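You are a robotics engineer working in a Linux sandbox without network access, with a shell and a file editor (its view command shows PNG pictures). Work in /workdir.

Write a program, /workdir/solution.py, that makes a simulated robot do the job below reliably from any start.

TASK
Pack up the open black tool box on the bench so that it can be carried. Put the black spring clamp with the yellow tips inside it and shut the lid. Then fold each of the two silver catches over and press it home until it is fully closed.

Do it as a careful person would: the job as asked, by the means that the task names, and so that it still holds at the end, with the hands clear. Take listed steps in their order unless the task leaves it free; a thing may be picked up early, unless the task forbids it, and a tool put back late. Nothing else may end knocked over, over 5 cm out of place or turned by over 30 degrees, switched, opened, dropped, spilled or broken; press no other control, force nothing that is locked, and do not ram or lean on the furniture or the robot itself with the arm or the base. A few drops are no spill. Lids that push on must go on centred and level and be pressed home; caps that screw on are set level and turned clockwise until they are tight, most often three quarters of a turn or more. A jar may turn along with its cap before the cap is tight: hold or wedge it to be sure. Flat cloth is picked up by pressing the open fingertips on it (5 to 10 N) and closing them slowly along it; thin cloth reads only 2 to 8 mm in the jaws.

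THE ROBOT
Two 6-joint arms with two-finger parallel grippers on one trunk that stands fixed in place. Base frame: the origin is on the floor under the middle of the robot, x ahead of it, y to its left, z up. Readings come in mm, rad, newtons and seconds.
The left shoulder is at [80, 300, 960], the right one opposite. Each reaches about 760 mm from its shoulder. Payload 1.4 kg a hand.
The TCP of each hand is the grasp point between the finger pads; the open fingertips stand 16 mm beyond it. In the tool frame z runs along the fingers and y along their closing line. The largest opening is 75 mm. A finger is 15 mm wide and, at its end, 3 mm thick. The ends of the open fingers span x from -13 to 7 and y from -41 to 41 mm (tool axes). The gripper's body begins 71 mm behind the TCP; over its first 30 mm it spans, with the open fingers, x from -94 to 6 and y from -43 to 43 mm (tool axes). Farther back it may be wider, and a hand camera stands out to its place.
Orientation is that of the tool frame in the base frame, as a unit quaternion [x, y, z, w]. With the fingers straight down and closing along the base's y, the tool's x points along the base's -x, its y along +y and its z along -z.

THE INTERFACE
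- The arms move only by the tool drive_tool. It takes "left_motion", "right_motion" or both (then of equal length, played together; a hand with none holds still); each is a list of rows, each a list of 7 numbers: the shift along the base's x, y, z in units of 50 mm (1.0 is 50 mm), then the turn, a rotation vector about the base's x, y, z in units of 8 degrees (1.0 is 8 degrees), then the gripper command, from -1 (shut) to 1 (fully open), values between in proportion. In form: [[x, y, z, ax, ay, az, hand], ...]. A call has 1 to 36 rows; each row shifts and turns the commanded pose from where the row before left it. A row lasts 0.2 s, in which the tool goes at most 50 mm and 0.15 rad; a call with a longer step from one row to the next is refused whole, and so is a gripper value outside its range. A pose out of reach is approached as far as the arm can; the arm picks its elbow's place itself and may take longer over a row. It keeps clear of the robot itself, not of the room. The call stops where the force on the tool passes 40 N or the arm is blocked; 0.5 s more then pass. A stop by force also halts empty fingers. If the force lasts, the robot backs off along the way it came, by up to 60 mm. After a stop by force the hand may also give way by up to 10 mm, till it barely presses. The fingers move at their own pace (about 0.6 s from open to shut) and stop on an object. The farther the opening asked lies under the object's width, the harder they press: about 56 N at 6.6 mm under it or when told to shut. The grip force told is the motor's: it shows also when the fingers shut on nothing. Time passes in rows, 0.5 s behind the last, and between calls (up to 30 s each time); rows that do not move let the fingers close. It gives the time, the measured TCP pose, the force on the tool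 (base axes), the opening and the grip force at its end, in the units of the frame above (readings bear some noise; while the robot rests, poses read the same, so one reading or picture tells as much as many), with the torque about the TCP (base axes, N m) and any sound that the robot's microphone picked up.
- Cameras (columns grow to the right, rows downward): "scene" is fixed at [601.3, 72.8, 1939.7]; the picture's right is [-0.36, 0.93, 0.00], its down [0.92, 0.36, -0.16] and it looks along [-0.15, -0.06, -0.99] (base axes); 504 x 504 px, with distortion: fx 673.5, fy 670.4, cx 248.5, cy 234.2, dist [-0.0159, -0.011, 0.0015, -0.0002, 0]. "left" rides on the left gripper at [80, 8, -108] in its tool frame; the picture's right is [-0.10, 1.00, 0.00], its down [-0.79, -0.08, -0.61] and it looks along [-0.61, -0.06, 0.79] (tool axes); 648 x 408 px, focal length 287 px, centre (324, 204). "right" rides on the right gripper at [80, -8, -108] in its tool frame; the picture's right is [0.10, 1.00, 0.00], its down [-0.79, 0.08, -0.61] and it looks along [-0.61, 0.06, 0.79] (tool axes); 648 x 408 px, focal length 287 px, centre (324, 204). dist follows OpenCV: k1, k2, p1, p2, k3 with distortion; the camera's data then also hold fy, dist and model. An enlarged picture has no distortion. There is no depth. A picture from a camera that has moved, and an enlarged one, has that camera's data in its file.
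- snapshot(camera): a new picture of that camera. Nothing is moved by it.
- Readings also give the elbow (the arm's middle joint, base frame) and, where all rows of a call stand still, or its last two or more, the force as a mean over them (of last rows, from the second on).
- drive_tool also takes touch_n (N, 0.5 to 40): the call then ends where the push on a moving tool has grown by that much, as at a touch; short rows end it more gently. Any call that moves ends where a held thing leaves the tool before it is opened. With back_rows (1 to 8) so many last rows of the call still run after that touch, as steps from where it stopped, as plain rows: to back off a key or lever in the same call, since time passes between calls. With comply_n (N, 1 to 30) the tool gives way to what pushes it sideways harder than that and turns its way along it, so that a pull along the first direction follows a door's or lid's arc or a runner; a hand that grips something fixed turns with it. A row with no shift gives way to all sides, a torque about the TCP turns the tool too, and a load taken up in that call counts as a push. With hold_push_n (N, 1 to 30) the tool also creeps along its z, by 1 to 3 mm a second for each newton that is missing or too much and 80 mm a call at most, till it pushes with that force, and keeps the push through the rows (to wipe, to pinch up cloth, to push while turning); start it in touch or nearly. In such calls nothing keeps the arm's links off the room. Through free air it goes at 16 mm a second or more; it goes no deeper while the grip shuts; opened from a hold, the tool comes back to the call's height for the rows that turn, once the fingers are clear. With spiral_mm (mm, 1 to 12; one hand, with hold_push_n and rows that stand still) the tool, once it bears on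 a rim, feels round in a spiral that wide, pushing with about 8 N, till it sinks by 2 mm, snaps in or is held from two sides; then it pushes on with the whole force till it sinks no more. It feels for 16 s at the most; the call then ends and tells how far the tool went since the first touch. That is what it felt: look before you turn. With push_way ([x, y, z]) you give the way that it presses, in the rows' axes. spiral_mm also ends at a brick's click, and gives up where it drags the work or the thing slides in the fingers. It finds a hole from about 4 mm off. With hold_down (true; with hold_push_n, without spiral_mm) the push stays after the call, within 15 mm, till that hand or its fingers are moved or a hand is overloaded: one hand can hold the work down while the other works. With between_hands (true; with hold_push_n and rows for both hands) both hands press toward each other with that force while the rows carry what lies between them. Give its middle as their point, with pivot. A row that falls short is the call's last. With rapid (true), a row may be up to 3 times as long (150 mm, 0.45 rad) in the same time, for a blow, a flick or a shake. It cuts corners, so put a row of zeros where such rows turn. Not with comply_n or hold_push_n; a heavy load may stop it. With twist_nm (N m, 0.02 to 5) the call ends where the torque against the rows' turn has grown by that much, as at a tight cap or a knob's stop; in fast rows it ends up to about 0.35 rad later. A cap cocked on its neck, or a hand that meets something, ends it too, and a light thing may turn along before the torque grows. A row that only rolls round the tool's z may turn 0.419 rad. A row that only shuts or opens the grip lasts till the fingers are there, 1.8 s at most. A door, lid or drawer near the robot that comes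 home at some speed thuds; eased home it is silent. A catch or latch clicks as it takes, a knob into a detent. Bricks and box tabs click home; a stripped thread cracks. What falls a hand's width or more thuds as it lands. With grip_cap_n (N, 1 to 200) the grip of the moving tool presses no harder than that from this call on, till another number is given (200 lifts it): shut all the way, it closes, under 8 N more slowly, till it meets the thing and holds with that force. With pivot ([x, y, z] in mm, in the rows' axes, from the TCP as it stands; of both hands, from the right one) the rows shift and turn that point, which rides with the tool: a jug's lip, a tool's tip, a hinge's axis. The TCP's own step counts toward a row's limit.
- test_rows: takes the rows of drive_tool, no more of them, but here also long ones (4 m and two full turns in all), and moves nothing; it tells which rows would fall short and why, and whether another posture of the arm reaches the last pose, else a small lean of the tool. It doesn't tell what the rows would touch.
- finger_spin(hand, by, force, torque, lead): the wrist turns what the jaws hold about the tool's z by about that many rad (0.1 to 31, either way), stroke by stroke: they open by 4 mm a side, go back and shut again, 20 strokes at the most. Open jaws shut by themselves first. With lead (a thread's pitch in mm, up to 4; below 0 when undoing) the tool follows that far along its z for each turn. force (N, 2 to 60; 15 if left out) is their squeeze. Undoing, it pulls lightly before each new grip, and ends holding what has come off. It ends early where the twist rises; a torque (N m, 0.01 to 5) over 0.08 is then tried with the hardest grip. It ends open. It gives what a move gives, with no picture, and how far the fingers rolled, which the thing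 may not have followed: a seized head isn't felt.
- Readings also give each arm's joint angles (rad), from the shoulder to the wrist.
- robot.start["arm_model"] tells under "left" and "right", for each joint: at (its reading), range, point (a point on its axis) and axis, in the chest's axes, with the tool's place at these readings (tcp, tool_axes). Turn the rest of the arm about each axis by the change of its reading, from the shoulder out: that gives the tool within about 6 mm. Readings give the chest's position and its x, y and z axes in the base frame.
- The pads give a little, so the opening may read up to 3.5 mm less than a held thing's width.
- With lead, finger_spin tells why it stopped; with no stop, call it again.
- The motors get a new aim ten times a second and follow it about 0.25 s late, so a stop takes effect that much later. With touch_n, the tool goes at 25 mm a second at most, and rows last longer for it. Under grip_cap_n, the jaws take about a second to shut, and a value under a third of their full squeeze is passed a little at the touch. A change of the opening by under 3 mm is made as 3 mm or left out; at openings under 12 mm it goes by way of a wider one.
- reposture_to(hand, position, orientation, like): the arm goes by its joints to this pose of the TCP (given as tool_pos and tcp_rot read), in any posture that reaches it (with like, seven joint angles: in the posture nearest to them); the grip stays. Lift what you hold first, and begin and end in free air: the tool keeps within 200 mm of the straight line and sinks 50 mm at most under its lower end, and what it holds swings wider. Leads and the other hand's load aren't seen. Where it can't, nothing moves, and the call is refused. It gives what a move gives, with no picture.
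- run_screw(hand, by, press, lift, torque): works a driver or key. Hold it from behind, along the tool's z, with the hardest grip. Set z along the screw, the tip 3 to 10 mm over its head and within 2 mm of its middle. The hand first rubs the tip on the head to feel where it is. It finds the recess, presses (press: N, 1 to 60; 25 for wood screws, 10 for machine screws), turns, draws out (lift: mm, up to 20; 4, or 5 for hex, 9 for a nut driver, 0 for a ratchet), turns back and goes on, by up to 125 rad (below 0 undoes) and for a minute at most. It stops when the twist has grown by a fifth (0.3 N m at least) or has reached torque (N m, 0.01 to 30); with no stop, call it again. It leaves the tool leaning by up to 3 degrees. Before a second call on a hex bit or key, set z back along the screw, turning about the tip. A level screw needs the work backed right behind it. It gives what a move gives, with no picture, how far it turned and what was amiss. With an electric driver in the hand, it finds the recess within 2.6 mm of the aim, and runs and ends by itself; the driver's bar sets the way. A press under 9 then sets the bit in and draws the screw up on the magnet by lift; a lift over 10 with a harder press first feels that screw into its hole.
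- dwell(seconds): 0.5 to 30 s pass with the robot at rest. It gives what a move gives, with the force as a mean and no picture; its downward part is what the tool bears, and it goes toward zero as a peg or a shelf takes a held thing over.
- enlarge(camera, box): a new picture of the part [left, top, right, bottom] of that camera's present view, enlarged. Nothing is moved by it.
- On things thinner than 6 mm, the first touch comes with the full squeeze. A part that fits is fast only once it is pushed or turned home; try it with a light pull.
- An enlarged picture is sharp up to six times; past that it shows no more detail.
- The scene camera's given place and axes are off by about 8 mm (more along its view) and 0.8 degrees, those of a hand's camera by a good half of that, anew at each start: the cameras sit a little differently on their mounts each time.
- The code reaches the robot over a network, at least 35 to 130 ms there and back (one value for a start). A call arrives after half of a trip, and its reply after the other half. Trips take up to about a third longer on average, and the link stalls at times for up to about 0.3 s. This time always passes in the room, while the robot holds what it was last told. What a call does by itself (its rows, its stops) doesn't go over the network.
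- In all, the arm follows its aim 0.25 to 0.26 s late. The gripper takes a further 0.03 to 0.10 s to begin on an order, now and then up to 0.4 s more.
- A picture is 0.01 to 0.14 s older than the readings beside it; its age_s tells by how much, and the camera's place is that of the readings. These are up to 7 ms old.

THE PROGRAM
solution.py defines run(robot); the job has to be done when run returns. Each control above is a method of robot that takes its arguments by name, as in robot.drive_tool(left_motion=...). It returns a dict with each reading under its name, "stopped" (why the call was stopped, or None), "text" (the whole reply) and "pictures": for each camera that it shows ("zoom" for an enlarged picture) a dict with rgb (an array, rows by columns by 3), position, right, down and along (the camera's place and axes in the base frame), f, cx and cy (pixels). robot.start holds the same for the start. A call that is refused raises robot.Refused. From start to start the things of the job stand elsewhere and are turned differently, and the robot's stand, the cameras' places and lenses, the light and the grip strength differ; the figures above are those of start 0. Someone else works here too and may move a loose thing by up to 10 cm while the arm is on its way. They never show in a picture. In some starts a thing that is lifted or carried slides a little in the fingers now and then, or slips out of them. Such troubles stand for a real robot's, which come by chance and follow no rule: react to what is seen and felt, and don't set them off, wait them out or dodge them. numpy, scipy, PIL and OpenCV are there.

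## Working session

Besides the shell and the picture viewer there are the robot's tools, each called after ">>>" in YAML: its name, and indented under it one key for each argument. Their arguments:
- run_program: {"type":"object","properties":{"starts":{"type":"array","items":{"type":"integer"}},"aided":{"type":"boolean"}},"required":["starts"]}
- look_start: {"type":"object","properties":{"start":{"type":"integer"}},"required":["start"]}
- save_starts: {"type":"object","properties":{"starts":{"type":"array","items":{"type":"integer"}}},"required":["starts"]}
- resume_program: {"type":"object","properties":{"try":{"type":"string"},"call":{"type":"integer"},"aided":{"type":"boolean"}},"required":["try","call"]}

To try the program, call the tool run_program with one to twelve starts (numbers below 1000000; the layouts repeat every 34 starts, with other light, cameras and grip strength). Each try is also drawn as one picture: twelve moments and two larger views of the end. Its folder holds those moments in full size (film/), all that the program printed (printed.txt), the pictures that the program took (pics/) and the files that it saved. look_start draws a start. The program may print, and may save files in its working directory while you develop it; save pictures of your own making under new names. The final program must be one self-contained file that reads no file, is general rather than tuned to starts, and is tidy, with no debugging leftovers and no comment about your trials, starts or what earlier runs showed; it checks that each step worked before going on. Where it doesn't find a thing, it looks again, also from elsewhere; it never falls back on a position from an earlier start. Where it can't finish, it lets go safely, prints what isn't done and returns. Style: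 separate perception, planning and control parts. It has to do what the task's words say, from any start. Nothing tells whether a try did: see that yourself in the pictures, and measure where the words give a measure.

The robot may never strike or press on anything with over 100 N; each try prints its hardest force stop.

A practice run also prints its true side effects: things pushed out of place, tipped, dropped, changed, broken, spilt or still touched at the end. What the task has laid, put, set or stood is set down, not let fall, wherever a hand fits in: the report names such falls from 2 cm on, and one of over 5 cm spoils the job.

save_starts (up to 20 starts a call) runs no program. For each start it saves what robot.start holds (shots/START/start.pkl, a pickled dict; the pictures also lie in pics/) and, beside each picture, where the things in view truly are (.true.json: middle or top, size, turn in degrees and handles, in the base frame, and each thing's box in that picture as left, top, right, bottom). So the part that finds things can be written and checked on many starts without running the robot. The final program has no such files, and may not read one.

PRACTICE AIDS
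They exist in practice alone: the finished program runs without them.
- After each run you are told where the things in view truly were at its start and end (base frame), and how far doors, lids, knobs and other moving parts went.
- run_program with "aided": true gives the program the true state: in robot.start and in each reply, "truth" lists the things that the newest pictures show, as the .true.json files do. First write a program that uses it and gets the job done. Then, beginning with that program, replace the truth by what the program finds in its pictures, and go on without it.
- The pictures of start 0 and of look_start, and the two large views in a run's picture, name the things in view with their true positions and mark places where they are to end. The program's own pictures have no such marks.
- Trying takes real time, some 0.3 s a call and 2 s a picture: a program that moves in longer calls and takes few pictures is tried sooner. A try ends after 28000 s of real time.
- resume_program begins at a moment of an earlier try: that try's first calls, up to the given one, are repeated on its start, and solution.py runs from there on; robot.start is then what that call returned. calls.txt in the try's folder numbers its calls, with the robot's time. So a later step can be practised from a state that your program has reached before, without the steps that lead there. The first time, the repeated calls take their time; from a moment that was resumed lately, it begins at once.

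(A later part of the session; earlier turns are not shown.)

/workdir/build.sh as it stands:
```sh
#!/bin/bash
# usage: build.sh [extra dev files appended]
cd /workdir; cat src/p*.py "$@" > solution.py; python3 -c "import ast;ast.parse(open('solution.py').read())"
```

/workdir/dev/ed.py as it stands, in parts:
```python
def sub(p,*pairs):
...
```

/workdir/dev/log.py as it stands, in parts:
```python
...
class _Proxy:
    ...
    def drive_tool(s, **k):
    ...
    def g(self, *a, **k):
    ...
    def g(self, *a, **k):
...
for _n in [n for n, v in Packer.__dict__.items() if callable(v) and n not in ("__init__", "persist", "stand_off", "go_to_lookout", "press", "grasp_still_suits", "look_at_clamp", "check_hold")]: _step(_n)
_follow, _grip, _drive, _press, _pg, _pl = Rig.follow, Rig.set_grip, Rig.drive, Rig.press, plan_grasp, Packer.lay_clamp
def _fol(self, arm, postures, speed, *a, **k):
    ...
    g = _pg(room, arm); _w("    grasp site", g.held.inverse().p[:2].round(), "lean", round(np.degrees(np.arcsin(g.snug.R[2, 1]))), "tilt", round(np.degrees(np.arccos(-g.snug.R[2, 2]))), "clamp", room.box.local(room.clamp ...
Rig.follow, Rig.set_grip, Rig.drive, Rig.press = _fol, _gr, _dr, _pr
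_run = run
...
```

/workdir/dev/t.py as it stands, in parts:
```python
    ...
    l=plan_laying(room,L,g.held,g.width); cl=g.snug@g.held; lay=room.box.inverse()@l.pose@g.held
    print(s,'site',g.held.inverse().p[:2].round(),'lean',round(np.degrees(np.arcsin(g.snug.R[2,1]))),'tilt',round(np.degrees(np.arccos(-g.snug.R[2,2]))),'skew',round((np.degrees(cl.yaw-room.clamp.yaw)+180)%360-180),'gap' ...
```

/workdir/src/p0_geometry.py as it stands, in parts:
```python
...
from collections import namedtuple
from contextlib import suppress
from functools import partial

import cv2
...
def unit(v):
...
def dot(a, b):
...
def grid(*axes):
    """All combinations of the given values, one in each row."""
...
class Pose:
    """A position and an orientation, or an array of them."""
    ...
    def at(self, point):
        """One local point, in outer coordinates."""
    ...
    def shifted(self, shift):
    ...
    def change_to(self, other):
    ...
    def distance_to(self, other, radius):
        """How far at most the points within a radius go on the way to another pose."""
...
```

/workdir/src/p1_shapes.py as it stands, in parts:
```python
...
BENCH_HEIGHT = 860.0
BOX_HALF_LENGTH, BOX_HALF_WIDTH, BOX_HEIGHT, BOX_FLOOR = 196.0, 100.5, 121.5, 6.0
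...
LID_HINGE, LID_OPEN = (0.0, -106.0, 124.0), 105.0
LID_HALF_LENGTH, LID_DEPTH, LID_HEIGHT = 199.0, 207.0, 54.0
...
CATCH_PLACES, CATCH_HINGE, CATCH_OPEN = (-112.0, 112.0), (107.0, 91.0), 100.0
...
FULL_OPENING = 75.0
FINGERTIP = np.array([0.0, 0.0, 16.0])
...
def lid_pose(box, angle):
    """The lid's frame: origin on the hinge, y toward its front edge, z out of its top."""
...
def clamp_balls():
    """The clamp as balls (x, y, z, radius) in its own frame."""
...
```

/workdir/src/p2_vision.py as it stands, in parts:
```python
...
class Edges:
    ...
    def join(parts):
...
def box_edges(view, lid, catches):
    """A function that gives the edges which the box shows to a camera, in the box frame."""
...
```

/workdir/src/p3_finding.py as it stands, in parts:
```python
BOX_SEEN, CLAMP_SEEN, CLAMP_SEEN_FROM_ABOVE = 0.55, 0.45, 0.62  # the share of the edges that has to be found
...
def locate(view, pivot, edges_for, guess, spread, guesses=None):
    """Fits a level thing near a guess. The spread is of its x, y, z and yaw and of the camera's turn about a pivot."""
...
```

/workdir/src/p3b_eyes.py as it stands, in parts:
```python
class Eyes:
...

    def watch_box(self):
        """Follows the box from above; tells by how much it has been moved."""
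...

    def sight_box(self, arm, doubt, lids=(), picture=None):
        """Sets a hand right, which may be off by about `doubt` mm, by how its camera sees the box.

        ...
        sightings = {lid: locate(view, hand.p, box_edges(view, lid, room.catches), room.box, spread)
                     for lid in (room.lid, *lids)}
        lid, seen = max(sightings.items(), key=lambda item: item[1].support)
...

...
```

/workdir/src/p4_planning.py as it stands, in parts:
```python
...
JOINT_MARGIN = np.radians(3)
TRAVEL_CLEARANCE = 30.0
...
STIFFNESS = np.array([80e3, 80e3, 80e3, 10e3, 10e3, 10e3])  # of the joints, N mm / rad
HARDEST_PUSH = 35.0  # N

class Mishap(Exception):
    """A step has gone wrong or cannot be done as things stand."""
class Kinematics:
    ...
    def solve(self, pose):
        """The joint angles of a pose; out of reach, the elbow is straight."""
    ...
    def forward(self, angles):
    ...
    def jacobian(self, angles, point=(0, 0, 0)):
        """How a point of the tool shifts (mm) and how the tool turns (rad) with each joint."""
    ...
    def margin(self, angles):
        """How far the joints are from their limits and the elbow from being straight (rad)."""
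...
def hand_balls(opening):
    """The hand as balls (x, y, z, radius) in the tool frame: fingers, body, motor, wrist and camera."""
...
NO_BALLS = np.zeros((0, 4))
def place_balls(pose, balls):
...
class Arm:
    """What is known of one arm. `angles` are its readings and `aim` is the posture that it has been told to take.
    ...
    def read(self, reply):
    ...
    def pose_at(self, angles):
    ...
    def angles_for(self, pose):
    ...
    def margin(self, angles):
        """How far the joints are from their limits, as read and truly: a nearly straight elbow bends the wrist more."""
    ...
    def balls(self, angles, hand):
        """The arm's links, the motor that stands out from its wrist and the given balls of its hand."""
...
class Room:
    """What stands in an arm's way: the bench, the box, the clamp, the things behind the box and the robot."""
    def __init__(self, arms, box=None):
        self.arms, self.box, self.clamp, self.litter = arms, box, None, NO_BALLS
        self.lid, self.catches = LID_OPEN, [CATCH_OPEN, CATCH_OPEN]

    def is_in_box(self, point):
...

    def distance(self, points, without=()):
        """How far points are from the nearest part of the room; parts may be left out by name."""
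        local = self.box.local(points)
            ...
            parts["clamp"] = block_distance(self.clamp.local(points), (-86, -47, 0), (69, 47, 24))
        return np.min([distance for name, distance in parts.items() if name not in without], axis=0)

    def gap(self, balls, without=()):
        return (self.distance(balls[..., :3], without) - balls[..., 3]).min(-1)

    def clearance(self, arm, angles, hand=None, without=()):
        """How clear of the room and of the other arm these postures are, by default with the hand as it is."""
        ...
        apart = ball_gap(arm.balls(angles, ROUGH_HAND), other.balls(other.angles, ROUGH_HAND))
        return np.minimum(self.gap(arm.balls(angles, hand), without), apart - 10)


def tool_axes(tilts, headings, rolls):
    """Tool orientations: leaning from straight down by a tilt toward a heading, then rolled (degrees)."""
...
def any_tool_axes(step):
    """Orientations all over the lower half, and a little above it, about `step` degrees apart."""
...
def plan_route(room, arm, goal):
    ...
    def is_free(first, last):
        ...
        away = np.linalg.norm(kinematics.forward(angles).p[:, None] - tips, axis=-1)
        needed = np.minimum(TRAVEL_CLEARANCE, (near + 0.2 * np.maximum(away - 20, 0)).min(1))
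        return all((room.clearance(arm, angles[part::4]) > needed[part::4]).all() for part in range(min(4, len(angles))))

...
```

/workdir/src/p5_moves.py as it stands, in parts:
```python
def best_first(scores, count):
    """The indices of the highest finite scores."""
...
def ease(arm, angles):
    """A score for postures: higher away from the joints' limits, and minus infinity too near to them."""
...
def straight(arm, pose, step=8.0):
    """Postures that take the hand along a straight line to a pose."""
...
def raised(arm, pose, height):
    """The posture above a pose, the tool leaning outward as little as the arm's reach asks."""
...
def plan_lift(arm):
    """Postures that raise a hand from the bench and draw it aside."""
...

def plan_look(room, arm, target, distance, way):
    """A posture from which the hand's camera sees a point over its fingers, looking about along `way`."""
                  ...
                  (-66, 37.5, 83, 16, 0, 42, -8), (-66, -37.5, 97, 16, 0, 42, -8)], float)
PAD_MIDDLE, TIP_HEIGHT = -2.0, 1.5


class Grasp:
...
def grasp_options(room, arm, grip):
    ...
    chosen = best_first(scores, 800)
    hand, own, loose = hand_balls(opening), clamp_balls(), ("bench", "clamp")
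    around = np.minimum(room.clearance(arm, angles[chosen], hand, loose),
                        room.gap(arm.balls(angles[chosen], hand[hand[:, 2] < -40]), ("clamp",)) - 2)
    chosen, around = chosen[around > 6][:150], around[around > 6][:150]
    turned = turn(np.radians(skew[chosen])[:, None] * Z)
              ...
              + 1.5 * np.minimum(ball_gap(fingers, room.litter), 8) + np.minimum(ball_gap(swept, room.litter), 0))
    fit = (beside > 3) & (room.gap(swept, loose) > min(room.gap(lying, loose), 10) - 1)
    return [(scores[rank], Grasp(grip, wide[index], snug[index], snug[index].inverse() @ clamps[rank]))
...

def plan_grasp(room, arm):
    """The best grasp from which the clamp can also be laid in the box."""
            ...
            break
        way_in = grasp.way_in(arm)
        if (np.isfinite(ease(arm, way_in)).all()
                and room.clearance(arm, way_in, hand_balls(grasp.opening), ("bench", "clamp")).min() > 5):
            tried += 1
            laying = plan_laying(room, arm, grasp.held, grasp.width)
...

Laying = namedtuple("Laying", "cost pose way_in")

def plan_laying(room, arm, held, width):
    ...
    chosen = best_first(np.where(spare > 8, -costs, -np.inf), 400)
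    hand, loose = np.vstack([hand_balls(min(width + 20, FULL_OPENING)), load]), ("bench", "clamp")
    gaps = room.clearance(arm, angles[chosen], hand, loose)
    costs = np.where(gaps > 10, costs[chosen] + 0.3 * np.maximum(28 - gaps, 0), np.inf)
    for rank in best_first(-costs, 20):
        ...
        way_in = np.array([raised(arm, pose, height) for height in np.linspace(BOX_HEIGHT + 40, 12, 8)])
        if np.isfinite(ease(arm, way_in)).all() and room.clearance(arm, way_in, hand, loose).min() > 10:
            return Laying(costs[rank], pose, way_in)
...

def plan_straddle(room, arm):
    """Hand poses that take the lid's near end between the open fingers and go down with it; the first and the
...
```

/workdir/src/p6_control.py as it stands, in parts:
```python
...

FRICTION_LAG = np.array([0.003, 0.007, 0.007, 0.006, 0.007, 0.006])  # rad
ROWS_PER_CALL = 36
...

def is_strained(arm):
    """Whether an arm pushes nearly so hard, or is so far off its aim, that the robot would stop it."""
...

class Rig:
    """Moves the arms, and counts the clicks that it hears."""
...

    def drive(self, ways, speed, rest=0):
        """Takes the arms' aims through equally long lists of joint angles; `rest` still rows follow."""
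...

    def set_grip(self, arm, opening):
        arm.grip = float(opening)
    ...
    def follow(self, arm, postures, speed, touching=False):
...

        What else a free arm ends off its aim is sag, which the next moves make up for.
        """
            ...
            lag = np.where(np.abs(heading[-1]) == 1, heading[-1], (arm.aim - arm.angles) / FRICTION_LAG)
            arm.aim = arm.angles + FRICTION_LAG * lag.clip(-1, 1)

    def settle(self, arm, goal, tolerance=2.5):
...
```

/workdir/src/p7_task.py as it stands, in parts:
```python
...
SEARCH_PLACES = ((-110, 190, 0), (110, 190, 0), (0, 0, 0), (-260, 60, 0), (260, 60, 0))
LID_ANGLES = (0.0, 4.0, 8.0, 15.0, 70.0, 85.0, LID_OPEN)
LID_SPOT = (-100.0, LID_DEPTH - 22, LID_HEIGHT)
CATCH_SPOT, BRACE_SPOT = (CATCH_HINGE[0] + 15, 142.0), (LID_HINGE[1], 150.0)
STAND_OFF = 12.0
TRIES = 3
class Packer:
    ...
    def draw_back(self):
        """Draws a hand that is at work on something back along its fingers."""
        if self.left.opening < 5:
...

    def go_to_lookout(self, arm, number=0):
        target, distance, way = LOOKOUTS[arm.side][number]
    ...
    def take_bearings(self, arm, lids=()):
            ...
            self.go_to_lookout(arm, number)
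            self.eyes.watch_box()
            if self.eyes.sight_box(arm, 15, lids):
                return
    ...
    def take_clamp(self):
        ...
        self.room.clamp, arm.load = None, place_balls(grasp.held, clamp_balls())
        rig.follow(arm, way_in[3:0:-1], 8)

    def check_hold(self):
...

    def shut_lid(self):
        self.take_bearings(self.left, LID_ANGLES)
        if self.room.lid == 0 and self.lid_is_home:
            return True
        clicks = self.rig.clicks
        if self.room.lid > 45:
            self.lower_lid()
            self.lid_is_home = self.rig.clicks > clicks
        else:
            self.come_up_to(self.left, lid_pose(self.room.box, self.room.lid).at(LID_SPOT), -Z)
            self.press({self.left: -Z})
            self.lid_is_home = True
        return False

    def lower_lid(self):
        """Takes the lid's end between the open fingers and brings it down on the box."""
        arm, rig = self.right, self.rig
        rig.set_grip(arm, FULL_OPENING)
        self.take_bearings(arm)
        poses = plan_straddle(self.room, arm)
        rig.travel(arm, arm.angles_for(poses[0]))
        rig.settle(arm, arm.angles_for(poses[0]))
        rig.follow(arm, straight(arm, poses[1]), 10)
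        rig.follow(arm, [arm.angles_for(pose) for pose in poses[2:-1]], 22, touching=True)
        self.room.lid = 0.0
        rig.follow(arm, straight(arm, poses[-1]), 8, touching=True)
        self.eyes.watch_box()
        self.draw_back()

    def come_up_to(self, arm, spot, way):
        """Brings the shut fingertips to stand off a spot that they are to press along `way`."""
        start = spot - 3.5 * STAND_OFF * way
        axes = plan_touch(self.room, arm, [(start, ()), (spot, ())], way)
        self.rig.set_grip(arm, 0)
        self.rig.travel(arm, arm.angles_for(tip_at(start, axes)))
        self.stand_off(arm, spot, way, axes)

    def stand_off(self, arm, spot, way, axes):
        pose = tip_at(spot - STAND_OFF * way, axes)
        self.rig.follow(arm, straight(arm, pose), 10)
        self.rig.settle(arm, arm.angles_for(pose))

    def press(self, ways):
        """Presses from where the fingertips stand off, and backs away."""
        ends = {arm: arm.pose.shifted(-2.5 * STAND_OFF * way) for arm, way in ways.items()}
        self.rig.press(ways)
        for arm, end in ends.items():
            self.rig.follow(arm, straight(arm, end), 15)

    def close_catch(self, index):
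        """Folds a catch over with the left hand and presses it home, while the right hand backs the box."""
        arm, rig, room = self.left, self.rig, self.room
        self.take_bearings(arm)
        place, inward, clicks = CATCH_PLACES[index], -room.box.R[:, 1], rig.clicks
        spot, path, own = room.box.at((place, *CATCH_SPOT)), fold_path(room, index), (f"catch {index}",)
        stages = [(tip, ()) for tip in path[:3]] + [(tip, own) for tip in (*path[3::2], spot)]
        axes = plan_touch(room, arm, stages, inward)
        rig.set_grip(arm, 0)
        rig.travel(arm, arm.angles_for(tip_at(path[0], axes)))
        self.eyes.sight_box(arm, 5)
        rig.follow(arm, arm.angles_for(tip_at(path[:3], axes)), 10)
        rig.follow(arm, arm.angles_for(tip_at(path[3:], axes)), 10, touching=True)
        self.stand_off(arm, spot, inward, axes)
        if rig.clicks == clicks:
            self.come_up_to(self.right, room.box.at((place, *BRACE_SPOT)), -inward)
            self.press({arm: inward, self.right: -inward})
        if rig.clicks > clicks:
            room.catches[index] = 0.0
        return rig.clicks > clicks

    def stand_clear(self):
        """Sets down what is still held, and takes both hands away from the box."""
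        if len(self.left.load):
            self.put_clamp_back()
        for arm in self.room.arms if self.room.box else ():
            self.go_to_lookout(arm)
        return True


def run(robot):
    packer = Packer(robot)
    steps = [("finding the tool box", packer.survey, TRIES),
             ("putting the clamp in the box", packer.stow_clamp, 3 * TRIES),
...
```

```bash
cd /workdir && cp -r src src_bak_0300 && cd dev && cat > /tmp/e1.py <<'EOF'
from ed import sub
sub('p0_geometry.py',("from contextlib import suppress\n","from contextlib import suppress\nfrom copy import copy\n"))
sub('p4_planning.py',
 ("HARDEST_PUSH = 35.0  # N","HARDEST_PUSH = 33.0  # N"),
 ("""        self.lid, self.catches = LID_OPEN, [CATCH_OPEN, CATCH_OPEN]
""","""        self.lid, self.catches, self.left_out = LID_OPEN, [CATCH_OPEN, CATCH_OPEN], ()

    def without(self, *parts):
        room = copy(self)
        room.left_out += parts
        return room

    def with_lid(self, angle):
        room = copy(self)
        room.lid = angle
        return room
"""),
 ('''    def distance(self, points, without=()):
        """How far points are from the nearest part of the room; parts may be left out by name."""''','''    def distance(self, points):
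        """How far points are from the nearest part of the room."""'''),
 ("if name not in without], axis=0)","if name not in self.left_out], axis=0)"),
 ("""    def gap(self, balls, without=()):
        return (self.distance(balls[..., :3], without) - balls[..., 3]).min(-1)

    def clearance(self, arm, angles, hand=None, without=()):""","""    def gap(self, balls):
        return (self.distance(balls[..., :3]) - balls[..., 3]).min(-1)

    def clearance(self, arm, angles, hand=None):"""),
 ("self.gap(arm.balls(angles, hand), without), apart - 10)","self.gap(arm.balls(angles, hand)), apart - 10)"),
 ("""        needed = np.minimum(TRAVEL_CLEARANCE, (near + 0.2 * np.maximum(away - 20, 0)).min(1))
""","""        needed = np.maximum(near + 0.2 * np.maximum(away - 20, 0), np.minimum(near + 0.4 * away, 6))
        needed = np.minimum(TRAVEL_CLEARANCE, needed.min(1))
"""),
)
sub('p5_moves.py',
 ('''def plan_look(room''','''def plan_retreat(room, arm):
    """Postures that take a hand out of close quarters: back along its fingers, unless another way is clearer."""
    back = -arm.pose.R[:, 2]
    best_score, best = -np.inf, [arm.angles]
    for way in (back, Z, *unit(back + 0.8 * np.vstack([np.eye(3), -np.eye(3)]))):
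        postures = straight(arm, arm.pose.shifted(50 * way))
        postures = postures[np.cumprod(arm.margin(postures) > 0.02) > 0]
        if len(postures):
            gaps = np.minimum(room.clearance(arm, postures), TRAVEL_CLEARANCE)
            score = 2 * min(gaps.min(), 10) + gaps[-1] + 30 * dot(way, back)
            if score > best_score:
                best_score, best = score, postures
    return best


def plan_look(room'''),
 ("""    hand, own, loose = hand_balls(opening), clamp_balls(), ("bench", "clamp")
    around = np.minimum(room.clearance(arm, angles[chosen], hand, loose),
                        room.gap(arm.balls(angles[chosen], hand[hand[:, 2] < -40]), ("clamp",)) - 2)
""","""    hand, own, fixtures = hand_balls(opening), clamp_balls(), room.without("bench", "clamp")
    around = np.minimum(fixtures.clearance(arm, angles[chosen], hand),
                        room.without("clamp").gap(arm.balls(angles[chosen], hand[hand[:, 2] < -40])) - 2)
"""),
 ("(room.gap(swept, loose) > min(room.gap(lying, loose), 10) - 1)","(fixtures.gap(swept) > min(fixtures.gap(lying), 10) - 1)"),
 (('def plan_grasp(','Laying = '),'''Lifting = namedtuple("Lifting", "cost way_out")


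def plan_lifting(room, arm, pose, held, width):
    """Postures that lift the held clamp off the bench and draw it out from under whatever stands over it."""
    hand, best = np.vstack([hand_balls(width), place_balls(held, clamp_balls())]), None
    for shift in sorted(grid([0, -30, -60], [0, 30, 60, 90], [0]) @ room.box.R.T, key=np.linalg.norm):
        way_out = np.array([raised(arm, pose.shifted(share * shift), 22 + 50 * share) for share in np.linspace(0, 1, 7)])
        gaps = room.without("bench", "clamp").clearance(arm, way_out, hand)
        cost = (max(14 - gaps.min(), 0) + 0.4 * max(TRAVEL_CLEARANCE - gaps[-1], 0)
                + 3 * np.degrees(max(JOINT_MARGIN - arm.margin(way_out).min(), 0)))
        if best is None or cost < best.cost - 0.5:
            best = Lifting(cost, way_out)
        if best.cost <= 0.5:
            break
    return best


def plan_grasp(room, arm):
    """The best grasp from which the clamp can also be lifted and laid in the box."""
    options = [option for grip in GRIPS for option in grasp_options(room, arm, grip)]
    best_score, best, tried = -np.inf, None, 0
    for score, grasp in sorted(options, key=lambda option: -option[0]):
        if score < best_score or (best and tried > 25):
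            break
        way_in = grasp.way_in(arm)
        if (np.isfinite(ease(arm, way_in)).all()
                and room.without("bench", "clamp").clearance(arm, way_in, hand_balls(grasp.opening)).min() > 5):
            tried += 1
            score -= 0.5 * plan_lifting(room, arm, grasp.snug, grasp.held, grasp.width).cost
            laying = score > best_score and plan_laying(room, arm, grasp.held, grasp.width)
            if laying and score - laying.cost > best_score:
                best_score, best = score - laying.cost, grasp
    if best is None:
        raise Mishap("the clamp lies where the hand cannot take it")
    return best


'''),
 ("""    hand, loose = np.vstack([hand_balls(min(width + 20, FULL_OPENING)), load]), ("bench", "clamp")
    gaps = room.clearance(arm, angles[chosen], hand, loose)
""","""    hand, fixtures = np.vstack([hand_balls(min(width + 20, FULL_OPENING)), load]), room.without("bench", "clamp")
    gaps = fixtures.clearance(arm, angles[chosen], hand)
"""),
 ("room.clearance(arm, way_in, hand, loose).min() > 10","fixtures.clearance(arm, way_in, hand).min() > 10"),
 (('def plan_straddle(',None),'''def hand_at(places, axes, point=FINGERTIP):
    """The hand's pose with a point of it, by default the fingertips, at a place."""
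    return Pose(places - axes @ point, axes)


def rank_axes(arm, stages, axes, merits, point=FINGERTIP):
    """The tool axes with which a point of the shut fingers gets through stages, and their scores.

    A stage is a place for that point and the room as it is then.
    """
    postures = [arm.angles_for(hand_at(place, axes, point)) for place, _ in stages]
    scores = merits + np.min([ease(arm, angles) for angles in postures], axis=0)
    chosen = best_first(scores, 1200)
    hand = hand_balls(0)
    gaps = np.min([room.clearance(arm, angles[chosen], hand[hand[:, 2] < -5])
                   for angles, (_, room) in zip(postures, stages)], axis=0)
    scores = np.where(gaps > 4, scores[chosen] + 0.8 * np.minimum(gaps, 14), -np.inf)
    ranks = best_first(scores, 200)
    return axes[chosen[ranks]], scores[ranks]


def give(arm, angles, force):
    """How far the soft joints give when the fingertips push with a force."""
    return arm.kinematics.jacobian(angles, FINGERTIP)[:3].T @ force / STIFFNESS


def plan_touch(arm, stages, way, force=HARDEST_PUSH):
    """The tool's axes for taking the shut fingertips through stages and pushing along `way`, the stiffer the better."""
    axes = any_tool_axes(7.5)
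    axes = axes[axes[..., 2] @ way > 0.4]
    best_score, best = -np.inf, None
    for option, score in zip(*rank_axes(arm, stages, axes, 40 * axes[..., 2] @ way)):
        angles = arm.angles_for(hand_at(stages[-1][0], option))
        bent = give(arm, angles, force * way)
        score -= 0.15 * np.linalg.norm(np.diff(arm.kinematics.forward(np.array([angles, angles + bent])).p, axis=0))
        if score > best_score and arm.margin(angles + bent) > 0:
            best_score, best = score, option
    if best is None:
        raise Mishap(f"the {arm.side} fingertips do not reach their place")
    return best


def plan_lid_push(room, arm, last, force):
    """Hand poses that come up behind the lid and push it down to an angle with the fingertips."""
    angles = np.linspace(room.lid, last, 10)
    lids = [lid_pose(room.box, angle) for angle in angles]
    places = np.array([lids[0].at(LID_SPOT + 45 * Z), *(lid.at(LID_SPOT) for lid in lids)])
    stages = [(places[0], room), *zip(places[1::3], map(room.with_lid, angles[::3]))]
    return hand_at(places, plan_touch(arm, stages, -lids[5].R[:, 2], force))


def plan_lid_rest(room, arm, first):
    """Hand poses in which the flat of the shut fingers bears the lid's rim from an angle down to the box; in the
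    last they have slid out from under it."""
    bearing, angles = FINGERTIP - 28 * Z, np.linspace(first, 5.5, 10)
    places = [lid_pose(room.box, angle).at((0, LID_DEPTH, 3)) - 7.5 * Z for angle in angles]
    places = np.array([*places, places[-1] + 65 * room.box.R[:, 1]])
    stages = [*zip(places[:-1:3], map(room.with_lid, angles[::3] + 4)), (places[-1], room.with_lid(0))]
    axes = room.box.R @ tool_axes(np.arange(60, 86, 5), np.arange(-135, -44, 7.5), [-90, 90])
    options, _ = rank_axes(arm, stages, axes, 40 * axes[..., 2] @ room.box.R @ unit((0, -1, -0.25)), bearing)
    if not len(options):
        raise Mishap("the lid is out of reach")
    return hand_at(places, options[0], bearing)


def fold_path(room, index):
    """Places of the fingertips that go in under a catch and swing it up against the lid."""
    turns, radii = np.array([(-25, 105), (-35, 78), *((angle, 54) for angle in (-48, -30)),
                             *((angle, 50) for angle in range(-12, 73, 12))], float).T
    return room.box.place(np.c_[np.full(len(turns), CATCH_PLACES[index]), radii * np.cos(np.radians(turns)),
                                radii * np.sin(np.radians(turns))] + (0, *CATCH_HINGE))


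'''),
 ("PAD_MIDDLE, TIP_HEIGHT = -2.0, 1.5\n","PAD_MIDDLE, TIP_HEIGHT = -2.0, 1.5\nLID_SPOT = np.array([-120.0, 170.0, LID_HEIGHT])\n"),
)
sub('p6_control.py',
 ("[0.003, 0.007, 0.007, 0.006, 0.007, 0.006]","[0.0037, 0.011, 0.006, 0.006, 0.007, 0.0065]"),
 (('def is_strained','class Rig'),'''def is_strained(arm, aim):
    """Whether an arm pushes with all the force allowed, or an aim lies farther off than it can steadily bear."""
    aimed, reached = arm.kinematics.forward(np.array([aim, arm.angles])).p
    return np.linalg.norm(arm.force) > HARDEST_PUSH or np.linalg.norm(aimed - reached) > 98


'''),
 (('    def drive(','    def set_grip'),'''    def play(self, steps):
        """Takes the arms' aims through equally long lists of joint angles, one row for each step."""
        for first in range(0, len(next(iter(steps.values()))) - 1, ROWS_PER_CALL):
            aims = {arm: path[first:first + ROWS_PER_CALL + 1] for arm, path in steps.items()}
            try:
                reply = self.robot.drive_tool(**{f"{arm.side}_motion": rows_for(arm, aims[arm]) for arm in aims})
            except self.robot.Refused as refusal:
                raise Mishap(f"a move was refused ({refusal})") from refusal
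            self.clicks += reply["text"].count("click")
            for arm in self.room.arms:
                arm.read(reply)
                arm.aim = arm.angles if reply["stopped"] else aims.get(arm, [arm.aim])[-1]
            if reply["stopped"]:
                raise Mishap(f"a move was cut short ({reply['stopped']})")

    def drive(self, ways, speed, rest=0):
        """Takes the arms' aims gently through equally long lists of joint angles; `rest` still rows follow."""
        paths = {arm: np.vstack([np.linspace(arm.aim, way[0], 10), *way[1:]]) for arm, way in ways.items()}
        self.play(paced(paths, speed, rest))

'''),
 ("        What else a free arm ends off its aim is sag, which the next moves make up for.","        Half of what else a free arm ends off its aim is taken for sag, which the next moves make up for."),
 ("            arm.aim = arm.angles + FRICTION_LAG * lag.clip(-1, 1)\n","            arm.aim = (arm.aim + arm.angles + FRICTION_LAG * lag.clip(-1, 1)) / 2\n"),
 (('    def press(',None),'''    def press(self, ways):
        """Pushes with the arms' fingertips along their ways until something clicks, and lets up again."""
        aims = {arm: [arm.aim] for arm in ways}
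        with suppress(Mishap):
            if self.lean(ways):
                self.shove(ways)
        self.drive(aims, 12)

    def lean(self, ways):
        """Pushes evenly and ever harder; tells whether the arms bear all that they can and no click has come.

        The joints are aimed off by as much as the push makes them give, and the fingertips are kept from sliding.
        """
        def tip(arm):
            return arm.kinematics.forward(arm.angles) @ Pose(FINGERTIP)

        clicks, tips = self.clicks, {arm: tip(arm) for arm in ways}
        for _ in range(MOST_PUSH_STEPS):
            pushes = {arm: max(-dot(arm.force, way), 0) for arm, way in ways.items()}
            errors = {arm: tip(arm).change_to(tips[arm]) for arm in ways}
            if self.clicks > clicks or any(-dot(errors[arm][:3], way) > 40 + pushes[arm] for arm, way in ways.items()):
                break
            aims = {}
            for arm, way in ways.items():
                more = np.clip(min(pushes.values()) + PUSH_STEP + 1 - pushes[arm], 0, PUSH_STEP)
                slide = np.r_[0.6 * (errors[arm][:3] - way * dot(errors[arm][:3], way)), 0.3 * errors[arm][3:]]
                back = np.linalg.solve(arm.kinematics.jacobian(arm.angles, FINGERTIP), slide)
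                aims[arm] = arm.aim + give(arm, arm.angles, more * way) + back
            if any(is_strained(arm, aim) for arm, aim in aims.items()):
                return True
            self.drive({arm: [aim] for arm, aim in aims.items()}, 10, rest=2)
        return False

    def shove(self, ways):
        """Raises the push that the arms are leaning with to the hardest allowed, for a moment."""
        push = np.mean([-dot(arm.force, way) for arm, way in ways.items()])
        more = np.clip(HARDEST_PUSH / max(push, 1) - 1, 0, 1.3) * np.array([0, 1, 2, 3, 3, 2, 1, 0, -1])[:, None] / 3
        self.play({arm: arm.aim + more * (arm.aim - arm.angles) for arm in ways})


'''),
)
sub('p3b_eyes.py',
 (('    def watch_box','    def sight_box'),'''    def watch_box(self, lids=()):
        """Follows the box from above, where its lid may also stand at other angles; tells how far it has moved."""
        view, box = self.view(), self.room.box
        sightings = [max((locate(view, box.p, box_edges(view, lid, self.room.catches), box,
                                 (shift, shift, 0.1, shift / 300, 1e-4, 1e-4, 1e-4)) for shift in (4, 60)),
                         key=lambda sighting: sighting.merit) for lid in {self.room.lid, *lids}]
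        seen = max(sightings, key=lambda sighting: sighting.support)
        moved = box.distance_to(seen.pose, BOX_HALF_LENGTH)
        if seen.support < BOX_SEEN or moved < 4:
            return 0.0
        self.room.box = Pose((*seen.pose.p[:2], BENCH_HEIGHT), seen.pose.R)
        return moved

'''),
 ("for lid in (room.lid, *lids)}","for lid in {room.lid, *lids}}"),
)
sub('p7_task.py',
 (('LID_ANGLES = ','STAND_OFF = '),'''LID_ANGLES = (0.0, 4.0, 8.0, 15.0, 25.0, 35.0, 45.0, 55.0, 70.0, 85.0, LID_OPEN)
LID_TIPPED, LID_CAUGHT = 54.0, 48.0  # the lid is pushed to the first angle and sinks onto the fingers at the second
CATCH_SPOT, BRACE_SPOT = (CATCH_HINGE[0] + 15, 143.0), (LID_HINGE[1], 150.0)
'''),
 (('        """Draws a hand that is at work','    def go_to_lookout'),'''        """Draws the hands back from what they are at work on."""
        if self.left.opening < 5:
            self.left.load = NO_BALLS
        for arm in self.room.arms if self.room.box else ():
            if self.room.clearance(arm, arm.angles) < TRAVEL_CLEARANCE:
                self.rig.follow(arm, plan_retreat(self.room, arm), 12, touching=True)

'''),
 ("            self.eyes.watch_box()\n            if self.eyes.sight_box(arm, 15, lids):","            self.eyes.watch_box(lids)\n            if self.eyes.sight_box(arm, 15, lids):"),
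 ("""                way_in = grasp.way_in(arm)
                rig.settle(arm, way_in[2])
                rig.follow(arm, way_in[3:], 8, touching=True)
""","""                way_in = grasp.way_in(arm)
                rig.follow(arm, way_in[3:], 8, touching=True)
"""),
 ("        rig.follow(arm, way_in[3:0:-1], 8)\n","        rig.follow(arm, plan_lifting(self.room, arm, arm.pose, grasp.held, grasp.width).way_out, 10)\n"),
 (('    def shut_lid','    def stand_clear'),'''    def shut_lid(self):
        self.take_bearings(self.left, LID_ANGLES)
        if self.room.lid == 0 and self.lid_is_home:
            return True
        clicks = self.rig.clicks
        self.take_bearings(self.right)
        if self.room.lid > LID_TIPPED + 10:
            self.lower_lid()
            self.lid_is_home = self.rig.clicks > clicks
        else:
            self.push_lid(0.0, HARDEST_PUSH)
            self.press({self.right: -Z})
            self.lid_is_home = True
        self.go_to_lookout(self.right)
        return False

    def lower_lid(self):
        """The right hand tips the lid over onto the left fingers, which let it down on the box."""
        arm, rig = self.left, self.rig
        postures = arm.angles_for(plan_lid_rest(self.room, arm, LID_CAUGHT))
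        rig.set_grip(arm, 0)
        rig.travel(arm, postures[0])
        self.push_lid(LID_TIPPED, 5)
        self.room.lid = LID_CAUGHT
        rig.follow(arm, postures[1:-1], 18, touching=True)
        rig.follow(arm, straight(arm, arm.pose_at(postures[-1])), 8, touching=True)
        self.room.lid = 0.0

    def push_lid(self, angle, force):
        arm, rig = self.right, self.rig
        postures = arm.angles_for(plan_lid_push(self.room, arm, angle, force))
        rig.set_grip(arm, 0)
        rig.travel(arm, postures[0])
        rig.follow(arm, postures[1:], 14, touching=True)
        self.room.lid = angle

    def stand_off(self, arm, spot, way, axes):
        pose = hand_at(spot - STAND_OFF * way, axes)
        self.rig.follow(arm, straight(arm, pose), 10)
        self.rig.settle(arm, arm.angles_for(pose))

    def press(self, ways):
        """Presses from where the fingertips stand, and backs away."""
        ends = {arm: arm.pose.shifted(-2.5 * STAND_OFF * way) for arm, way in ways.items()}
        self.rig.press(ways)
        for arm, end in ends.items():
            self.rig.follow(arm, straight(arm, end), 15)

    def back_box(self, spot, way):
        """Brings the right fingertips to stand off a spot of the box's back."""
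        arm, start = self.right, spot - 3.5 * STAND_OFF * way
        axes = plan_touch(arm, [(start, self.room), (spot, self.room)], way)
        self.rig.set_grip(arm, 0)
        self.rig.travel(arm, arm.angles_for(hand_at(start, axes)))
        self.stand_off(arm, spot, way, axes)

    def close_catch(self, index):
        """Folds a catch over with the left hand and presses it home, while the right hand backs the box."""
        arm, rig, room = self.left, self.rig, self.room
        self.take_bearings(arm)
        place, inward, clicks = CATCH_PLACES[index], -room.box.R[:, 1], rig.clicks
        spot, path = room.box.at((place, *CATCH_SPOT)), fold_path(room, index)
        folding = room.without(f"catch {index}")
        axes = plan_touch(arm, [(tip, room) for tip in path[:3]] + [(tip, folding) for tip in (*path[3::2], spot)], inward)
        rig.set_grip(arm, 0)
        rig.travel(arm, arm.angles_for(hand_at(path[0], axes)))
        self.eyes.sight_box(arm, 5)
        rig.follow(arm, arm.angles_for(hand_at(path[:3], axes)), 10)
        rig.follow(arm, arm.angles_for(hand_at(path[3:], axes)), 10, touching=True)
        self.stand_off(arm, spot, inward, axes)
        if rig.clicks == clicks:
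            self.back_box(room.box.at((place, *BRACE_SPOT)), -inward)
            self.press({arm: inward, self.right: -inward})
        if rig.clicks > clicks:
            room.catches[index] = 0.0
        return rig.clicks > clicks

'''),
)
sub('dev/log.py',
 ("Rig.follow, Rig.set_grip, Rig.drive, Rig.press, plan_grasp","Rig.follow, Rig.set_grip, Rig.play, Rig.press, plan_grasp"),
 ("Rig.follow, Rig.set_grip, Rig.drive, Rig.press = ","Rig.follow, Rig.set_grip, Rig.play, Rig.press = "),
)
sub('dev/t.py',("room.clearance(L,g.way_in(L),hand_balls(g.opening),('bench','clamp'))","room.without('bench','clamp').clearance(L,g.way_in(L),hand_balls(g.opening))"),("'lay',","'lift',round(plan_lifting(room,L,g.snug,g.held,g.width).cost,1),'lay',"))
EOF
PYTHONPATH=. python3 /tmp/e1.py && cat > t2.py <<'EOF'
from dv import *
st=start(0)
def comp(a,q,way):
    b=give(a,q,way); return np.linalg.norm(np.diff(a.kinematics.forward(np.array([q,q+b])).p,axis=0))
for bx in (510,570,635):
  for by in (25,-35,-95):
   for we in (-3,4):
    out=[]; t=time.time()
    L,R=Arm(st,'left'),Arm(st,'right'); room=Room((L,R),Pose((bx,by,860))); R.wrist_error[3]=L.wrist_error[3]=np.radians(we); L.angles=np.radians([13,17,54,81,43,-102.]); R.angles=plan_lift(R)[-1]
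    def tryit(name,f):
        try: out.append(name+' '+f())
        except Mishap as m: out.append(name+' XXXX')
    def rest():
        P=plan_lid_rest(room,L,48); A=L.angles_for(P); L.angles=A[0]; return f"{(P.R[:,2]*100).round()} y{P.R[2,1]:.1f} m{np.degrees(L.margin(A).min()):.0f}"
    def push(r,a,f):
        P=plan_lid_push(r,R,a,f); A=R.angles_for(P); return f"{(P.R[:,2]*100).round()} m{np.degrees(R.margin(A).min()):.0f}"
    tryit('rest',rest); tryit('push',lambda:push(room,54,5)); L.angles=np.radians([13,17,54,81,43,-102.]); tryit('p55',lambda:push(room.with_lid(55),0,33)); tryit('p4',lambda:push(room.with_lid(4),0,33))
    room.lid=0
    for i in (0,1):
        def catch():
            spot,path=room.box.at((CATCH_PLACES[i],*CATCH_SPOT)),fold_path(room,i); fo=room.without(f'catch {i}')
            ax=plan_touch(L,[(p,room) for p in path[:3]]+[(p,fo) for p in (*path[3::2],spot)],-Y); L.angles=L.angles_for(hand_at(spot,ax))
            s=room.box.at((CATCH_PLACES[i],*BRACE_SPOT)); ar=plan_touch(R,[(s-42*Y,room),(s,room)],Y)
            return f"{ax[1,2]:.2f} {comp(L,L.angles,-Y):.1f} {ar[1,2]:.2f} {comp(R,R.angles_for(hand_at(s,ar)),Y):.1f}"
        tryit(f'c{i}',catch)
    print(bx,by,we,'|'.join(out),round(time.time()-t),flush=True)
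EOF
python3 t2.py
```

```text
510 25 -3 rest [ 13. -96. -26.] y-1.0 m12|push [ 32.  91. -26.] m10|p55 [ 43.  56. -71.] m10|p4 [ 35.  35. -87.] m7|c0 -0.96 1.8 0.96 1.8|c1 -0.92 4.3 0.96 4.3 6
510 25 4 rest [ 13. -96. -26.] y-1.0 m13|push [ 32.  91. -26.] m11|p55 [ 43.  56. -71.] m11|p4 [ 35.  35. -87.] m10|c0 -0.96 1.7 0.96 1.8|c1 -0.92 4.3 0.96 4.3 6
510 -35 -3 rest [ 13. -98. -17.] y-1.0 m12|push [ 56.  79. -26.] m12|p55 [ 60.  37. -71.] m9|p4 [ 35.  35. -87.] m10|c0 -0.96 1.7 0.95 1.9|c1 -0.96 4.2 0.92 4.4 5
510 -35 4 rest [ 13. -98. -17.] y-1.0 m12|push [ 56.  79. -26.] m12|p55 [ 43.  56. -71.] m9|p4 [ 35.  35. -87.] m10|c0 -0.96 1.7 0.95 2.0|c1 -0.96 4.2 0.96 4.3 6
510 -95 -3 rest [ 13. -98. -17.] y-1.0 m13|push [ 66.  71. -26.] m13|p55 [ 60.  37. -71.] m8|p4 [ 35.  35. -87.] m10|c0 -0.98 1.7 0.91 2.1|c1 -0.96 4.4 0.92 4.3 5
510 -95 4 rest [ 13. -98. -17.] y-1.0 m16|push [ 66.  71. -26.] m13|p55 [ 52.  48. -71.] m10|p4 [ 35.  35. -87.] m11|c0 -0.98 1.7 0.91 2.2|c1 -0.96 4.4 0.92 4.4 5
570 25 -3 rest [ 25. -95. -17.] y-1.0 m10|push [ 32.  91. -26.] m14|p55 [ 52.  48. -71.] m8|p4 [ 48.  37. -79.] m8|c0 -0.96 2.2 0.96 2.3|c1 -0.86 5.4 0.86 5.7 5
570 25 4 rest [ 25. -95. -17.] y-1.0 m12|push [ 32.  91. -26.] m14|p55 [ 43.  56. -71.] m10|p4 [ 48.  37. -79.] m10|c0 -0.96 2.2 0.96 2.4|c1 -0.86 5.4 0.86 5.7 6
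570 -35 -3 rest [ 26. -96.  -9.] y-1.0 m13|push [ 44.  86. -26.] m12|p55 [ 52.  48. -71.] m10|p4 [ 39.  46. -79.] m10|c0 -0.96 2.3 0.95 2.4|c1 -0.86 5.6 0.86 5.6 5
570 -35 4 rest [ 25. -95. -17.] y-1.0 m12|push [ 44.  86. -26.] m13|p55 [ 52.  48. -71.] m9|p4 [ 43.  25. -87.] m10|c0 -0.96 2.3 0.95 2.5|c1 -0.86 5.6 0.86 5.6 5
570 -95 -3 rest [ 13. -99.  -9.] y1.0 m13|push [ 56.  79. -26.] m11|p55 [ 60.  37. -71.] m10|p4 [ 35.  35. -87.] m10|c0 -0.98 2.2 0.91 2.6|c1 -0.96 6.5 0.79 5.8 5
570 -95 4 rest [ 26. -96.  -9.] y-1.0 m10|push [ 56.  79. -26.] m12|p55 [ 52.  48. -71.] m10|p4 [ 35.  35. -87.] m10|c0 -0.98 2.2 0.91 2.6|c1 -0.96 6.5 0.86 5.4 5
635 25 -3 rest [ 50. -86.  -9.] y-1.0 m10|push [ 32.  91. -26.] m12|p55 [ 43.  66. -61.] m8|p4 [ 54.  58. -61.] m11|c0 -0.92 3.1 0.96 3.1|c1 -0.92 7.5 0.92 7.7 4
635 25 4 rest [ 50. -86.  -9.] y-1.0 m13|push [ 32.  91. -26.] m14|p55 [ 43.  56. -71.] m9|p4 [ 52.  48. -71.] m11|c0 -0.92 3.1 0.96 3.1|c1 -0.92 7.5 0.92 7.7 5
635 -35 -3 rest [ 26. -96.  -9.] y1.0 m14|push [ 44.  86. -26.] m14|p55 [ 43.  66. -61.] m9|p4 [ 52.  48. -71.] m9|c0 -0.96 3.0 0.95 3.1|c1 -0.92 7.7 0.86 7.9 4
635 -35 4 rest [ 26. -96.  -9.] y1.0 m14|push [ 44.  86. -26.] m14|p55 [ 60.  37. -71.] m10|p4 [ 48.  37. -79.] m11|c0 -0.96 3.0 0.95 3.1|c1 -0.92 7.7 0.92 7.6 5
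635 -95 -3 rest [ 26. -96.  -9.] y1.0 m9|push [ 56.  79. -26.] m12|p55 [ 63.  49. -61.] m10|p4 [ 39.  46. -79.] m10|c0 -0.98 3.0 0.91 3.2|c1 -0.86 8.3 0.86 7.8 4
635 -95 4 rest [ 13. -99.  -9.] y1.0 m9|push [ 56.  79. -26.] m12|p55 [ 60.  37. -71.] m10|p4 [ 43.  25. -87.] m11|c0 -0.98 3.0 0.91 3.2|c1 -0.92 7.9 0.86 7.8 5
```

```bash
cd /workdir/dev && python3 t.py 21 7 1 14 && cd .. && ./build.sh dev/log.py
cat dev/fake.py | head -40
```

```text
21 site [28. 25.] lean 28 tilt 29 skew -15 gap 31 lift 4.7 lay 13.5 6 4.7
7 site [27. 24.] lean 24 tilt 24 skew 0 gap 24 lift 4.1 lay 13.5 6 4.5
1 site [23. -0.] lean 0 tilt 35 skew 0 gap 63 lift 0.0 lay 4.8 0 4.1
14 site [ 16. -18.] lean -8 tilt 43 skew -30 gap 17 lift 0.0 lay 12.8 6 5.0
# kinematic stand-in for the robot: catches crashes and planning failures offline
import sys,pickle,json,numpy as np,time
from scipy.spatial.transform import Rotation as Ro
class Fake:
    class Refused(Exception): pass
    def __init__(s,n):
        s.start=pickle.load(open(f'/workdir/shots/{n}/start.pkl','rb'))
        s.start['truth']=json.load(open(f'/workdir/shots/{n}/pics/000_scene.true.json'))['things']; s.r=dict(s.start); s.r['stopped']=None; s.r['text']=''; s.rows=0
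    def drive_tool(s,left_motion=None,right_motion=None,**k):
        for side,m in (('left',left_motion),('right',right_motion)):
            if m is None: continue
            assert len(m)<=36; s.rows+=len(m)
            for x in m:
                assert np.linalg.norm(x[:3])<=1 and np.linalg.norm(x[3:6])*np.radians(8)<=.15 and abs(x[6])<=1,x
                s.r[side+'_tool_pos']=np.array(s.r[side+'_tool_pos'])+50*np.array(x[:3])
                s.r[side+'_tcp_rot']=(Ro.from_rotvec(np.radians(8)*np.array(x[3:6]))*Ro.from_quat(s.r[side+'_tcp_rot'])).as_quat()
                s.r[side+'_grip_width']=(x[6]+1)*37.5
        return dict(s.r)
    def snapshot(s,camera): return dict(s.r)
if __name__=='__main__':
    ns={}; exec(open('/workdir/solution.py').read(),ns)
    for n in sys.argv[1:]:
        t=time.time(); f=Fake(int(n)); ns['run'](f); print('rows',f.rows,time.time()-t)
```

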